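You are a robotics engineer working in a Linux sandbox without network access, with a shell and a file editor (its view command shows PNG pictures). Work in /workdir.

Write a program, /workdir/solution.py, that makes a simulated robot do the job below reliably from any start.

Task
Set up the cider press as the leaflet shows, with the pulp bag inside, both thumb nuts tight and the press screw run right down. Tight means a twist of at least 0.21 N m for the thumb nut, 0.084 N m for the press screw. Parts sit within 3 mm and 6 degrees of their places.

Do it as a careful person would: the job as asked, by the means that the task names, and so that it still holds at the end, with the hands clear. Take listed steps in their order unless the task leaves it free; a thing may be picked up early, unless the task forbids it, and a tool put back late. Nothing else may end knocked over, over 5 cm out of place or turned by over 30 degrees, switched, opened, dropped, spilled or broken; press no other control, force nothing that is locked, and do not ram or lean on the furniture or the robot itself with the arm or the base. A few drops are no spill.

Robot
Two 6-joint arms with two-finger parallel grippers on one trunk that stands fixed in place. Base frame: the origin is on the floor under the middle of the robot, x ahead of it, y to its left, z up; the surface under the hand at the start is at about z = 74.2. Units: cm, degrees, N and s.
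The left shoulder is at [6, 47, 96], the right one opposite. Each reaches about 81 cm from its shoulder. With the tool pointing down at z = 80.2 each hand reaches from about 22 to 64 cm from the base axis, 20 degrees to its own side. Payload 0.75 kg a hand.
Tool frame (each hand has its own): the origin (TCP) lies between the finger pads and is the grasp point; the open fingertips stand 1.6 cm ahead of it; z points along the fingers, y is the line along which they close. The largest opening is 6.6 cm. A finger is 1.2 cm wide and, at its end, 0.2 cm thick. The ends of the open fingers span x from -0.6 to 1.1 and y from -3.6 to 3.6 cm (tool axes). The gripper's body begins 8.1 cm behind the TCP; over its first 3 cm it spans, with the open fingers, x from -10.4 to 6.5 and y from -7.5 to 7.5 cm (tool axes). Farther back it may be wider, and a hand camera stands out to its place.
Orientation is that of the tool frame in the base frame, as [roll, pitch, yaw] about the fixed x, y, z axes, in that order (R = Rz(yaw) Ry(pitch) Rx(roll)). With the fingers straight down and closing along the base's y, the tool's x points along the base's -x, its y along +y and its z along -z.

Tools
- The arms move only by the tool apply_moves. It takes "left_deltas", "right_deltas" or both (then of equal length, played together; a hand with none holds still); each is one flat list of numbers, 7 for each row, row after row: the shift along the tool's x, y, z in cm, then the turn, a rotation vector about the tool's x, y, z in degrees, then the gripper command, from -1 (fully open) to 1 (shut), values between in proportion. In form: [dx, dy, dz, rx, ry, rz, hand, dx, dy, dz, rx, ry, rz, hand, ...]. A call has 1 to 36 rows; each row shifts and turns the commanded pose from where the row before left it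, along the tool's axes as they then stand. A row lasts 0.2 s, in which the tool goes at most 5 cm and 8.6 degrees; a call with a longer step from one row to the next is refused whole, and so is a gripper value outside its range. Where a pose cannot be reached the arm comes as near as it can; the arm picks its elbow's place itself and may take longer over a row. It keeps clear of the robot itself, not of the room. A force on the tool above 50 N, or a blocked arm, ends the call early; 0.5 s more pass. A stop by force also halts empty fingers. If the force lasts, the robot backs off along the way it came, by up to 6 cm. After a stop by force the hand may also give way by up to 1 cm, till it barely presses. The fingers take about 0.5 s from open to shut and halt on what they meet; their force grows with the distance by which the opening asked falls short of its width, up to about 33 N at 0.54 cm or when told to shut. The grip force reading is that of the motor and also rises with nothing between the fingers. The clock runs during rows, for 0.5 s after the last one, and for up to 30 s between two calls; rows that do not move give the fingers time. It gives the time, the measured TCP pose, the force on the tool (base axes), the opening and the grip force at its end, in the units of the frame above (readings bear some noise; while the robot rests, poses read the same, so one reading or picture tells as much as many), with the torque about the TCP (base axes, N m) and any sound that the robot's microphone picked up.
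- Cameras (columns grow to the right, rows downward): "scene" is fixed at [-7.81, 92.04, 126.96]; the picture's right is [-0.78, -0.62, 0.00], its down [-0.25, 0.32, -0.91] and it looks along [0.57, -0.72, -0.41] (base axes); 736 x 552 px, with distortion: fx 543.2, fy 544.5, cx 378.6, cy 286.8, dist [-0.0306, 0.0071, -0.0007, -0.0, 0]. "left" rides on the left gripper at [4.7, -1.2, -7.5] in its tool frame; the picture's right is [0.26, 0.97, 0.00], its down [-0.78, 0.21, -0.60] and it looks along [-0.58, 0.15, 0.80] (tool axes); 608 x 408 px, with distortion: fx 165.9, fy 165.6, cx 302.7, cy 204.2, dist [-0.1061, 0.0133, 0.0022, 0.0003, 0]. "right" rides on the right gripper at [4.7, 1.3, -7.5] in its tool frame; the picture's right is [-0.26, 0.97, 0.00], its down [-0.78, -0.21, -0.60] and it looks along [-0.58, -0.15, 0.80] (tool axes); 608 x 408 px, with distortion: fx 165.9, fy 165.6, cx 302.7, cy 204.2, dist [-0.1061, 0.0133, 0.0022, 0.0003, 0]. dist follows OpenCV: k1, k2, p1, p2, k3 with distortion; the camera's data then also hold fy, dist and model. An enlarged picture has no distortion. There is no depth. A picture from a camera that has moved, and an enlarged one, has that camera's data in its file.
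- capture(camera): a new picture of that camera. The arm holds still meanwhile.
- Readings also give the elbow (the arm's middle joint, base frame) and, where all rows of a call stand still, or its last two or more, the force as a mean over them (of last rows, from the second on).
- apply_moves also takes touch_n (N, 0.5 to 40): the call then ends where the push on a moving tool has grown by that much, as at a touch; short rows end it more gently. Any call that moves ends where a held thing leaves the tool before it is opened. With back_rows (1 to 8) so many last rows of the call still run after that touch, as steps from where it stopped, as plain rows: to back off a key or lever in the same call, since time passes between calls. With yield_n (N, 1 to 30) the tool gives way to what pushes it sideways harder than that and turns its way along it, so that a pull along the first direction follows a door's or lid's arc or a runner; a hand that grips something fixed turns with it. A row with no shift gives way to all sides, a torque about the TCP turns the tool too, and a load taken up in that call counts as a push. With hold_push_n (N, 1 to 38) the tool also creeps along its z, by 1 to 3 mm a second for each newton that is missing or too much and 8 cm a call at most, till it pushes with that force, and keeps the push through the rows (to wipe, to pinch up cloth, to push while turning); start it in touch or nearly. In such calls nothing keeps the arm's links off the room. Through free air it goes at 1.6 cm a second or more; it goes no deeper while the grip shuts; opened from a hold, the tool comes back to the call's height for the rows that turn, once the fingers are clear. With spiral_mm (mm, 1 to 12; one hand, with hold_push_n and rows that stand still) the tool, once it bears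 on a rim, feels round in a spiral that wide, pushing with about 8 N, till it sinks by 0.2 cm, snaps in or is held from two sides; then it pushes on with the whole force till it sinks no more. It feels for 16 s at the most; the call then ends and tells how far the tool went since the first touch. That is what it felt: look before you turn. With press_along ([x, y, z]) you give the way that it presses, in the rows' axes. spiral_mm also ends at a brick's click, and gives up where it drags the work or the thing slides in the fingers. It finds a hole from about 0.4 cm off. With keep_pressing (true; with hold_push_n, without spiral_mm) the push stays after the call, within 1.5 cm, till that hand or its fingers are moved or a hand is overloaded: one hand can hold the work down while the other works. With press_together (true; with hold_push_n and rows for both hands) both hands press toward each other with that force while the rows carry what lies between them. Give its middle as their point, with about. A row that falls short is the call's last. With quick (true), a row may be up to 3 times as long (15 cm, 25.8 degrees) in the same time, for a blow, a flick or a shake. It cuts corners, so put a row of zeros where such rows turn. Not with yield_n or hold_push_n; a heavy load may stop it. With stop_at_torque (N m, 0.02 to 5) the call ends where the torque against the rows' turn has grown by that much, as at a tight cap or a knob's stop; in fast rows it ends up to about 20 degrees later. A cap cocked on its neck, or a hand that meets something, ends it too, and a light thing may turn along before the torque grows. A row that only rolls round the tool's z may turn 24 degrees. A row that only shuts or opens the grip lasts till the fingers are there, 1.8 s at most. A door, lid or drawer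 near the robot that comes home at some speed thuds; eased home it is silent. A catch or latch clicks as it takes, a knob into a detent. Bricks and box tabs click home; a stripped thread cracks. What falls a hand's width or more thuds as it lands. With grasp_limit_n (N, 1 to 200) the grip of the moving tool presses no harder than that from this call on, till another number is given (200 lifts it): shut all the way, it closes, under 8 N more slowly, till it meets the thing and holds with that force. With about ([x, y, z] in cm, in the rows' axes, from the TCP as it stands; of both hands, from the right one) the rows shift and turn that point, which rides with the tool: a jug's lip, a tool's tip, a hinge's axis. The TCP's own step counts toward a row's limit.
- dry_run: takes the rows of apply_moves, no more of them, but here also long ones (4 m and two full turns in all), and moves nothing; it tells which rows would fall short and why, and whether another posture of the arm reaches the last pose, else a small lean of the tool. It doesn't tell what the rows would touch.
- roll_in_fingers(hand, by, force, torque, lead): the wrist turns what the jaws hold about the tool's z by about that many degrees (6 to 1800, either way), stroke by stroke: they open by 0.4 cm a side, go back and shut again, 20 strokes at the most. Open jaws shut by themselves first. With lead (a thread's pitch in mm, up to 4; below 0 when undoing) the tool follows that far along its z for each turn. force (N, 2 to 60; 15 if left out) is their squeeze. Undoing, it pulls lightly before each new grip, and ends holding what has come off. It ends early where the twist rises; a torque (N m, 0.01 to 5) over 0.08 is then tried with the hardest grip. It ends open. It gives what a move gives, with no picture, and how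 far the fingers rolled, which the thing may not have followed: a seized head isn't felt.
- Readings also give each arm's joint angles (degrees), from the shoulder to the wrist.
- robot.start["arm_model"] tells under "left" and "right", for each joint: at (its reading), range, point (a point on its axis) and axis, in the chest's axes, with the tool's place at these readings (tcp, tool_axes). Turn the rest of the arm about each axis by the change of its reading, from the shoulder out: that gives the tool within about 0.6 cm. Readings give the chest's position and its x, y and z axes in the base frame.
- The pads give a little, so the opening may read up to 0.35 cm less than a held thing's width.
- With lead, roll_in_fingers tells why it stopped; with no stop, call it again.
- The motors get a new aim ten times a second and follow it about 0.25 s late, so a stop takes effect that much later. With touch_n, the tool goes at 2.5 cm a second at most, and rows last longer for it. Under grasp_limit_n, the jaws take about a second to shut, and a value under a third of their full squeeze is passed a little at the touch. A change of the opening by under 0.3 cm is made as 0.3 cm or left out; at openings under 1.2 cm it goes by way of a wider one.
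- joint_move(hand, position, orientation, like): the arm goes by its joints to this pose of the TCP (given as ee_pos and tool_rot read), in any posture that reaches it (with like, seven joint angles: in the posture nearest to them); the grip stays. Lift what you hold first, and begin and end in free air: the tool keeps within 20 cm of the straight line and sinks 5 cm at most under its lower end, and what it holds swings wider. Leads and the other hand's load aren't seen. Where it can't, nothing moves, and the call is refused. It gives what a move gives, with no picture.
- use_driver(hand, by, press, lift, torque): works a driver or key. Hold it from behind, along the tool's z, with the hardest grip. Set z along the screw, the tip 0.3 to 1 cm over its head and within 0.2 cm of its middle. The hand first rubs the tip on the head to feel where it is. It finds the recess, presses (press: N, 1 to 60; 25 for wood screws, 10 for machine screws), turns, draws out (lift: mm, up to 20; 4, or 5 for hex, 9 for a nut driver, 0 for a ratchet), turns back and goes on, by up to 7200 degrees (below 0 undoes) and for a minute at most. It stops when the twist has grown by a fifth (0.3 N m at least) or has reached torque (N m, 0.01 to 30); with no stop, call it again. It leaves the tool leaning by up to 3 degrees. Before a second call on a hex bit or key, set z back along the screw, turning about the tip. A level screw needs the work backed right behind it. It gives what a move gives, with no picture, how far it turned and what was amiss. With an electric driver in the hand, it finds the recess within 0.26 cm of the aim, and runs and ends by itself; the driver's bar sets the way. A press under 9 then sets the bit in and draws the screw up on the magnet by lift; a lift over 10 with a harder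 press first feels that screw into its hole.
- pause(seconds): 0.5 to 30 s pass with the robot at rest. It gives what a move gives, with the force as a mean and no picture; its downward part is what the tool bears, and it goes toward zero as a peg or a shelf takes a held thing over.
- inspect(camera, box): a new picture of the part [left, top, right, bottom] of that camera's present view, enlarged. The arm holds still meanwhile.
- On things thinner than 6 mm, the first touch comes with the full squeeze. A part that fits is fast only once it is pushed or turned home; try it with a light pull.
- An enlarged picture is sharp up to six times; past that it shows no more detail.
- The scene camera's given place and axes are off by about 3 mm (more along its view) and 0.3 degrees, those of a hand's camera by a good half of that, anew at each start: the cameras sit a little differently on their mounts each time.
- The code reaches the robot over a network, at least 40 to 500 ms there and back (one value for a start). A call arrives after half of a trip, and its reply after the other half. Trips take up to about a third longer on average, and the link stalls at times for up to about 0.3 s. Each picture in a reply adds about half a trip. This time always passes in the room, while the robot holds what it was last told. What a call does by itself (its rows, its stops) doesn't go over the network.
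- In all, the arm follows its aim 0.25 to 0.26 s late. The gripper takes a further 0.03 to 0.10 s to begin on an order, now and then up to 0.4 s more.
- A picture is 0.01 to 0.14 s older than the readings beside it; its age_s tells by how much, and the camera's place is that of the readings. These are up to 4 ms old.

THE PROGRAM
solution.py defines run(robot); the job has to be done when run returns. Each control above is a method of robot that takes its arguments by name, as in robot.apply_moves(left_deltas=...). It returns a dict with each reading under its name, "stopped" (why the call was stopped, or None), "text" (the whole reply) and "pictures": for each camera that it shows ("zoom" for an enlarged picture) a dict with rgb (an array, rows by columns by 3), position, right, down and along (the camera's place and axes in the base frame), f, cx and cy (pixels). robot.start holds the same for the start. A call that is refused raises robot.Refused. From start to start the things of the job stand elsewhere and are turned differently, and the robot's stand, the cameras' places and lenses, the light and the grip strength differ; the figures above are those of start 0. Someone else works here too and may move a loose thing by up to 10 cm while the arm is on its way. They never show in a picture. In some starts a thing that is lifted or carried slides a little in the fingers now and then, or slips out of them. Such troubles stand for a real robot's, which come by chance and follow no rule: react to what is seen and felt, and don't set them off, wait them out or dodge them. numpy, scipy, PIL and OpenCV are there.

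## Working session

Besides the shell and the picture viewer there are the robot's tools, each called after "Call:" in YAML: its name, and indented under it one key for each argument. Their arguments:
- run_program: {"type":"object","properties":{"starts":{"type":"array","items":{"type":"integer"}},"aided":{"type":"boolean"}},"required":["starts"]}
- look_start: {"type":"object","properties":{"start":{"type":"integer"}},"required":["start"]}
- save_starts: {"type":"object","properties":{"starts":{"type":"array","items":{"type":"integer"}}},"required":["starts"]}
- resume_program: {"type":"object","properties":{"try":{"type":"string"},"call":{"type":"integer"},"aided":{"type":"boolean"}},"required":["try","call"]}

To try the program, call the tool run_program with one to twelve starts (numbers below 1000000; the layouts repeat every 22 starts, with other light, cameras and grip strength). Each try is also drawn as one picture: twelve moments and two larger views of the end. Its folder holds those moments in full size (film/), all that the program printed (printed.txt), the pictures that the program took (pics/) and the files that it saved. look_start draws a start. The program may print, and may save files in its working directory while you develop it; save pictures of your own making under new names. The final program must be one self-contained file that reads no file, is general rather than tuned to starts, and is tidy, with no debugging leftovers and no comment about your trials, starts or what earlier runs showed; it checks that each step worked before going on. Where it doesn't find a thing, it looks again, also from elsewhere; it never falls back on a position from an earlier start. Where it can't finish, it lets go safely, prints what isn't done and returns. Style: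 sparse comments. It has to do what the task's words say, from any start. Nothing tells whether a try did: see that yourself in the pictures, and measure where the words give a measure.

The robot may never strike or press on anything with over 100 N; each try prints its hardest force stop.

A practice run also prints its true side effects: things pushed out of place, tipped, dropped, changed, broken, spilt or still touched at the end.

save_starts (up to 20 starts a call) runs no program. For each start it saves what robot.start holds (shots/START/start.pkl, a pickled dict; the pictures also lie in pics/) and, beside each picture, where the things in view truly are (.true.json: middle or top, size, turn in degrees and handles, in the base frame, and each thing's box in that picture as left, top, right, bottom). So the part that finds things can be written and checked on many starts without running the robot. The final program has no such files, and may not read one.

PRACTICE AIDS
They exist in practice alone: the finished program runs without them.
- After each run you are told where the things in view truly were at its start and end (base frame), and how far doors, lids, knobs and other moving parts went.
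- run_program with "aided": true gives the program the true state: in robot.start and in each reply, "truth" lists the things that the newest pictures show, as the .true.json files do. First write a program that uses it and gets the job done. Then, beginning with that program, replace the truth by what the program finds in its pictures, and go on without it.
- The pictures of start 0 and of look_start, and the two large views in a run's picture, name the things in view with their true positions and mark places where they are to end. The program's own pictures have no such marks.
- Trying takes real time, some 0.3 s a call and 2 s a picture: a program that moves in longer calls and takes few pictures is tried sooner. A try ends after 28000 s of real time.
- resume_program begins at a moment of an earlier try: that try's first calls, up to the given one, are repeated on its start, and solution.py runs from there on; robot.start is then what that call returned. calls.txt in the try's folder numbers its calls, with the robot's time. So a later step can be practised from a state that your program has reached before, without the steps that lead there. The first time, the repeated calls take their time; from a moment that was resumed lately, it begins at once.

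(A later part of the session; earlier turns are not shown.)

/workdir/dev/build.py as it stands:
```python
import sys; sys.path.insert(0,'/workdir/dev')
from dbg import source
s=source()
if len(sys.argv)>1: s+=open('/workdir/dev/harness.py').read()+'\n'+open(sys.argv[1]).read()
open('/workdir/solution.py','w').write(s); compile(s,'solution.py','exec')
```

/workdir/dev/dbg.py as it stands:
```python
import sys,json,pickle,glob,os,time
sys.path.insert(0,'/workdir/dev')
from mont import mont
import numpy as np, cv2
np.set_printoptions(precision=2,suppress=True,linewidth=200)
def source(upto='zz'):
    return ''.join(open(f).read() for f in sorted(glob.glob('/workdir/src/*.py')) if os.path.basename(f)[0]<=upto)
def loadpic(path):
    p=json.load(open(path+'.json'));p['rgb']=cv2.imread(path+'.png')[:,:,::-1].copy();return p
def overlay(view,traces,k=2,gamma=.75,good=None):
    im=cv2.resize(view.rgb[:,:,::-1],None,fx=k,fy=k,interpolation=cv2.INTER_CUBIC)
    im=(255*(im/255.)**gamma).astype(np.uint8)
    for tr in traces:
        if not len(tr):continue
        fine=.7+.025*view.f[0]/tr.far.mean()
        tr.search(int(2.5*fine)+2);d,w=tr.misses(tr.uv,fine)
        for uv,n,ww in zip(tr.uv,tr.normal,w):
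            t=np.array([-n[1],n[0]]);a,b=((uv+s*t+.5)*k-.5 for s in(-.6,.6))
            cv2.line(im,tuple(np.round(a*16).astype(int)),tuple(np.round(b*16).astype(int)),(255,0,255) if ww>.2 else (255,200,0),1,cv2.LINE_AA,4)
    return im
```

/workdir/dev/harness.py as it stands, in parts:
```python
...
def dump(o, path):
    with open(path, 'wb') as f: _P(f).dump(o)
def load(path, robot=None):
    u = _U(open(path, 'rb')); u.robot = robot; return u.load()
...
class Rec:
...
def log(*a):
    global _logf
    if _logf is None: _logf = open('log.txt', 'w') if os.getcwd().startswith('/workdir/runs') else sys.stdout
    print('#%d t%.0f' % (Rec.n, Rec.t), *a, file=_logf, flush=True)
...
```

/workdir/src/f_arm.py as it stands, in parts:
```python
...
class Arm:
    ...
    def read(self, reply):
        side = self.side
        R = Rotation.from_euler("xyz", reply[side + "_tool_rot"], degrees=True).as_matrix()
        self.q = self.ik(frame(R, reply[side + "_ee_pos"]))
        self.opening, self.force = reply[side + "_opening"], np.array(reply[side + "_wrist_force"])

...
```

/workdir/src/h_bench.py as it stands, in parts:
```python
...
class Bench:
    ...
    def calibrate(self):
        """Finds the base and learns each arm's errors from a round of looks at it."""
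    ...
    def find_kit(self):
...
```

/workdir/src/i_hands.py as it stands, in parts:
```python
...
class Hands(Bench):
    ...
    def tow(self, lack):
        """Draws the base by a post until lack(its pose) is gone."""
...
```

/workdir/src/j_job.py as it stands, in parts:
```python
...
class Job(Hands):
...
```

View /workdir/tmp/a.png

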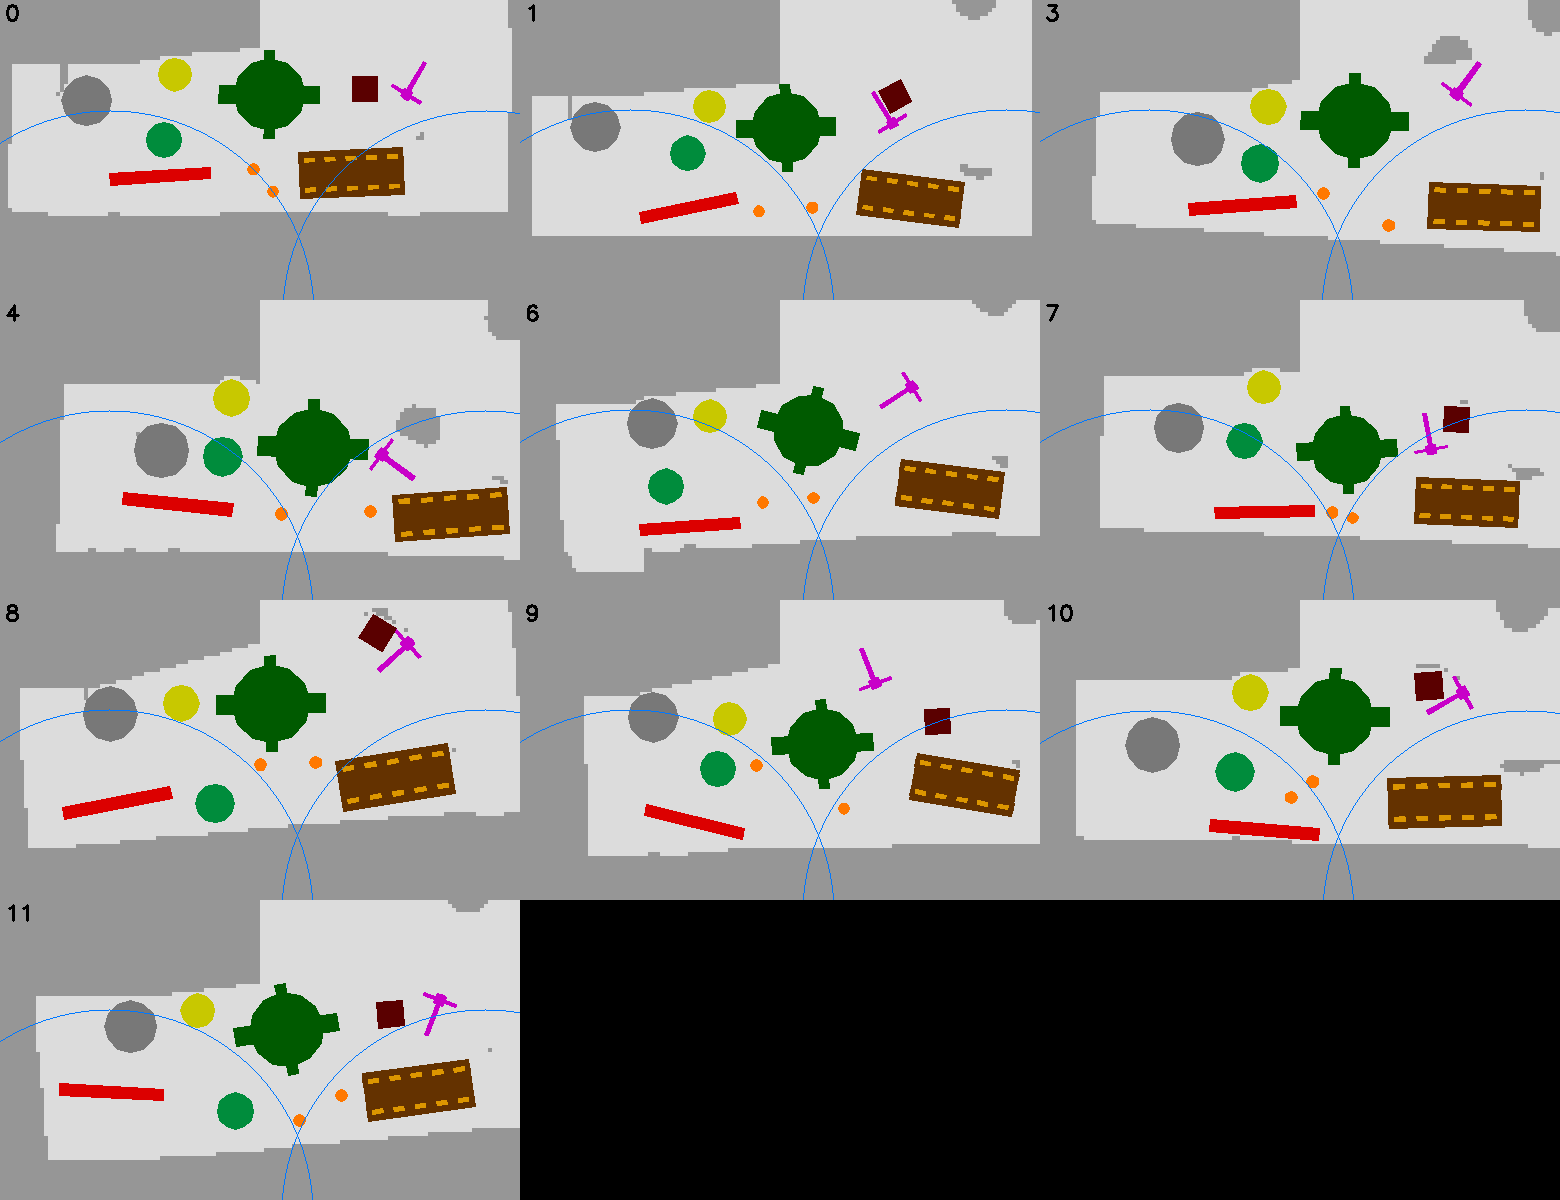

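```bash
cd /workdir; cat > dev/m_b.py <<'E'
STAGES=[('kit',lambda J:(J.calibrate(),J.find_kit())),('tow',lambda J:J.tow(J.lack_for_basket))]
E
cat >> dev/harness.py <<'E'
def tru(name):
    return [(np.array(t['centre']), t['yaw'], t['tilt']) for t in Rec.truth or [] if name in t['name']]
def run(robot):
    import traceback
    fresh = robot.start['time'] < 0.01; robot = Rec(robot); names = [s[0] for s in STAGES]; first = 0
    if fresh: J = Job(robot)
    else:
        f, *rest = open('/workdir/dev/resume.txt').read().split(); J = load(f, robot); J.__class__ = Job
        _, n, stage = os.path.basename(f)[:-4].split('_'); Rec.n = int(n)
        first = names.index(rest[0]) if rest else names.index(stage) + 1
        if 'PATCH' in globals(): PATCH(J)
    try:
        for name, f in STAGES[first:]:
            f(J); log('STAGE', name); dump(J, 'cp_%04d_%s.pkl' % (Rec.n, name))
    except Exception as e:
        log('TROUBLE', repr(e), traceback.format_exc()); print('TROUBLE', name, repr(e)); dump(J, 'cp_%04d_fail.pkl' % Rec.n)
E
python3 dev/build.py dev/m_b.py
```

```text
(no output)
```

Call:
run_program:
  starts: [0,6,9,2]
  aided: true

```text
start 0: the program ran to its end; ended at 517 s after 287 calls; force stops 0; side effects: none; picture: runs/013_start0/film.png
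truly, at the start (base frame, cm): press base middle [60.3, 6.2, 83.4], turned -91.0 degrees; oak stave middle [37.2, -3.8, 80.8], turned -89.0 degrees; oak stave middle [37.3, -9.1, 80.8], turned -89.0 degrees; oak stave middle [37.4, -14.3, 80.8], turned -89.0 degrees; oak stave middle [37.5, -19.6, 80.8], turned -89.0 degrees; oak stave middle [37.7, -24.9, 80.8], turned -89.0 degrees; oak stave middle [44.7, -3.6, 80.8], turned -89.0 degrees; oak stave middle [44.8, -8.9, 80.8], turned -89.0 degrees; oak stave middle [44.9, -14.2, 80.8], turned -89.0 degrees; oak stave middle [45.1, -19.4, 80.8], turned -89.0 degrees; oak stave middle [45.2, -24.7, 80.8], turned -89.0 degrees; top hoop middle [60.3, 52.0, 75.1], turned 32.0 degrees; pulp bag middle [66.6, 29.7, 80.0], turned -49.0 degrees; pressing plate middle [50.4, 32.7, 75.6], turned 7.0 degrees; crossbeam middle [41.3, 33.7, 75.1], turned -88.0 degrees; thumb nut middle [42.4, 10.6, 74.9], turned 137.0 degrees
truly, at the end (base frame, cm): press base middle [57.0, 7.6, 83.4], turned -70.0 degrees; oak stave middle [37.2, -3.8, 80.8], turned -89.0 degrees; oak stave middle [37.3, -9.1, 80.8], turned -89.0 degrees; oak stave middle [37.4, -14.3, 80.8], turned -89.0 degrees; oak stave middle [37.5, -19.6, 80.8], turned -89.0 degrees; oak stave middle [37.7, -24.9, 80.8], turned -89.0 degrees; oak stave middle [44.7, -3.6, 80.8], turned -89.0 degrees; oak stave middle [44.8, -8.9, 80.8], turned -89.0 degrees; oak stave middle [44.9, -14.2, 80.8], turned -89.0 degrees; oak stave middle [45.1, -19.4, 80.8], turned -89.0 degrees; oak stave middle [45.2, -24.7, 80.8], turned -89.0 degrees; top hoop middle [60.3, 52.0, 75.1], turned 32.0 degrees; pulp bag middle [66.6, 29.7, 80.0], turned -49.0 degrees; pressing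 plate middle [50.4, 32.7, 75.6], turned 7.0 degrees; crossbeam middle [39.1, 44.4, 75.1], turned -88.0 degrees; thumb nut middle [33.6, 27.5, 74.9], turned 138.0 degrees
TROUBLE tow Trouble('the base does not come within reach')

start 6: the program ran to its end; ended at 214 s after 106 calls; force stops 0; side effects: none; picture: runs/013_start6/film.png
truly, at the start (base frame, cm): press base middle [51.4, 2.2, 82.7], turned -104.0 degrees; oak stave middle [35.1, -22.6, 80.1], turned -97.0 degrees; oak stave middle [34.4, -27.8, 80.1], turned -97.0 degrees; oak stave middle [33.7, -32.9, 80.1], turned -97.0 degrees; oak stave middle [33.0, -38.1, 80.1], turned -97.0 degrees; oak stave middle [32.4, -43.3, 80.1], turned -97.0 degrees; oak stave middle [42.5, -23.6, 80.1], turned -97.0 degrees; oak stave middle [41.8, -28.7, 80.1], turned -97.0 degrees; oak stave middle [41.1, -33.9, 80.1], turned -97.0 degrees; oak stave middle [40.4, -39.1, 80.1], turned -97.0 degrees; oak stave middle [39.8, -44.3, 80.1], turned -97.0 degrees; top hoop middle [54.2, 41.3, 74.5], turned 59.0 degrees; pulp bag middle [56.0, 26.7, 79.3], turned -90.0 degrees; pressing plate middle [38.8, 37.8, 74.9], turned 94.0 degrees; crossbeam middle [28.5, 31.9, 74.5], turned -86.0 degrees; thumb nut middle [34.3, 13.6, 74.3], turned -140.0 degrees
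truly, at the end (base frame, cm): press base middle [45.8, 16.0, 82.7], turned -72.0 degrees; oak stave middle [35.1, -22.6, 80.1], turned -97.0 degrees; oak stave middle [34.4, -27.8, 80.1], turned -97.0 degrees; oak stave middle [33.7, -32.9, 80.1], turned -97.0 degrees; oak stave middle [33.0, -38.1, 80.1], turned -97.0 degrees; oak stave middle [32.4, -43.3, 80.1], turned -97.0 degrees; oak stave middle [42.5, -23.6, 80.1], turned -97.0 degrees; oak stave middle [41.8, -28.7, 80.1], turned -97.0 degrees; oak stave middle [41.1, -33.9, 80.1], turned -97.0 degrees; oak stave middle [40.4, -39.1, 80.1], turned -97.0 degrees; oak stave middle [39.8, -44.3, 80.1], turned -97.0 degrees; top hoop middle [54.2, 41.3, 74.5], turned 59.0 degrees; pulp bag middle [41.8, 51.0, 79.3], turned -70.0 degrees; pressing plate middle [38.8, 37.8, 74.9], turned 94.0 degrees; crossbeam middle [28.5, 31.9, 74.5], turned -86.0 degrees; thumb nut middle [34.3, 13.6, 74.3], turned -140.0 degrees

start 9: the program ran to its end; ended at 239 s after 140 calls; force stops 0; side effects: none; picture: runs/013_start9/film.png
truly, at the start (base frame, cm): press base middle [49.8, -1.4, 82.5], turned 92.0 degrees; oak stave middle [36.9, -26.0, 79.9], turned -100.0 degrees; oak stave middle [35.9, -31.2, 79.9], turned -100.0 degrees; oak stave middle [35.0, -36.4, 79.9], turned -100.0 degrees; oak stave middle [34.0, -41.6, 79.9], turned -100.0 degrees; oak stave middle [33.1, -46.8, 79.9], turned -100.0 degrees; oak stave middle [44.3, -27.4, 79.9], turned -100.0 degrees; oak stave middle [43.3, -32.6, 79.9], turned -100.0 degrees; oak stave middle [42.4, -37.8, 79.9], turned -100.0 degrees; oak stave middle [41.5, -43.0, 79.9], turned -100.0 degrees; oak stave middle [40.5,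 -48.2, 79.9], turned -100.0 degrees; top hoop middle [56.1, 41.1, 74.2], turned 13.0 degrees; pulp bag middle [55.5, 21.8, 79.1], turned -63.0 degrees; pressing plate middle [43.1, 24.7, 74.6], turned 96.0 degrees; crossbeam middle [29.9, 30.6, 74.2], turned -104.0 degrees; thumb nut middle [43.7, 15.3, 74.0], turned -44.0 degrees
truly, at the end (base frame, cm): press base middle [39.5, 7.6, 82.5], turned 129.0 degrees; oak stave middle [36.9, -26.0, 79.9], turned -100.0 degrees; oak stave middle [35.9, -31.2, 79.9], turned -100.0 degrees; oak stave middle [35.0, -36.4, 79.9], turned -100.0 degrees; oak stave middle [34.0, -41.6, 79.9], turned -100.0 degrees; oak stave middle [33.1, -46.8, 79.9], turned -100.0 degrees; oak stave middle [44.3, -27.4, 79.9], turned -100.0 degrees; oak stave middle [43.3, -32.6, 79.9], turned -100.0 degrees; oak stave middle [42.4, -37.8, 79.9], turned -100.0 degrees; oak stave middle [41.5, -43.0, 79.9], turned -100.0 degrees; oak stave middle [40.5, -48.2, 79.9], turned -100.0 degrees; top hoop middle [56.1, 41.1, 74.2], turned 13.0 degrees; pulp bag middle [55.5, 21.8, 79.1], turned -63.0 degrees; pressing plate middle [43.1, 24.7, 74.6], turned 96.0 degrees; crossbeam middle [34.1, 36.8, 74.2], turned -104.0 degrees; thumb nut middle [43.8, 36.0, 74.0], turned -64.0 degrees

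start 2: the program ran to its end; ended at 154 s after 81 calls; force stops 0; side effects: none; picture: runs/013_start2/film.png
truly, at the start (base frame, cm): press base middle [51.8, 10.3, 83.3], turned -10.0 degrees; oak stave middle [24.3, -15.6, 80.7], turned -78.0 degrees; oak stave middle [25.4, -20.9, 80.7], turned -78.0 degrees; oak stave middle [26.5, -26.1, 80.7], turned -78.0 degrees; oak stave middle [27.6, -31.3, 80.7], turned -78.0 degrees; oak stave middle [28.7, -36.6, 80.7], turned -78.0 degrees; oak stave middle [31.8, -14.1, 80.7], turned -78.0 degrees; oak stave middle [32.9, -19.3, 80.7], turned -78.0 degrees; oak stave middle [34.0, -24.5, 80.7], turned -78.0 degrees; oak stave middle [35.1, -29.8, 80.7], turned -78.0 degrees; oak stave middle [36.2, -35.0, 80.7], turned -78.0 degrees; top hoop middle [26.8, 56.7, 74.9], turned 154.0 degrees; pulp bag middle [38.7, 36.7, 79.9], turned 176.0 degrees; pressing plate middle [46.5, 57.5, 75.3], turned 9.0 degrees; crossbeam middle [22.9, 23.2, 74.9], turned -76.0 degrees; thumb nut middle [31.3, -1.0, 74.7], turned 18.0 degrees
truly, at the end (base frame, cm): press base middle [45.4, 15.4, 83.3], turned -32.0 degrees; oak stave middle [24.3, -15.6, 80.7], turned -78.0 degrees; oak stave middle [25.4, -20.9, 80.7], turned -78.0 degrees; oak stave middle [26.5, -26.1, 80.7], turned -78.0 degrees; oak stave middle [27.6, -31.3, 80.7], turned -78.0 degrees; oak stave middle [28.7, -36.6, 80.7], turned -78.0 degrees; oak stave middle [31.8, -14.1, 80.7], turned -78.0 degrees; oak stave middle [32.9, -19.3, 80.7], turned -78.0 degrees; oak stave middle [34.0, -24.5, 80.7], turned -78.0 degrees; oak stave middle [35.1, -29.8, 80.7], turned -78.0 degrees; oak stave middle [36.2, -35.0, 80.7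], turned -78.0 degrees; top hoop middle [26.8, 56.7, 74.9], turned 154.0 degrees; pulp bag middle [38.7, 36.7, 79.9], turned 176.0 degrees; pressing plate middle [46.5, 57.5, 75.3], turned 9.0 degrees; crossbeam middle [22.9, 23.2, 74.9], turned -76.0 degrees; thumb nut middle [31.3, -1.0, 74.7], turned 18.0 degrees
TROUBLE tow Trouble('no clear way for the left arm')
```

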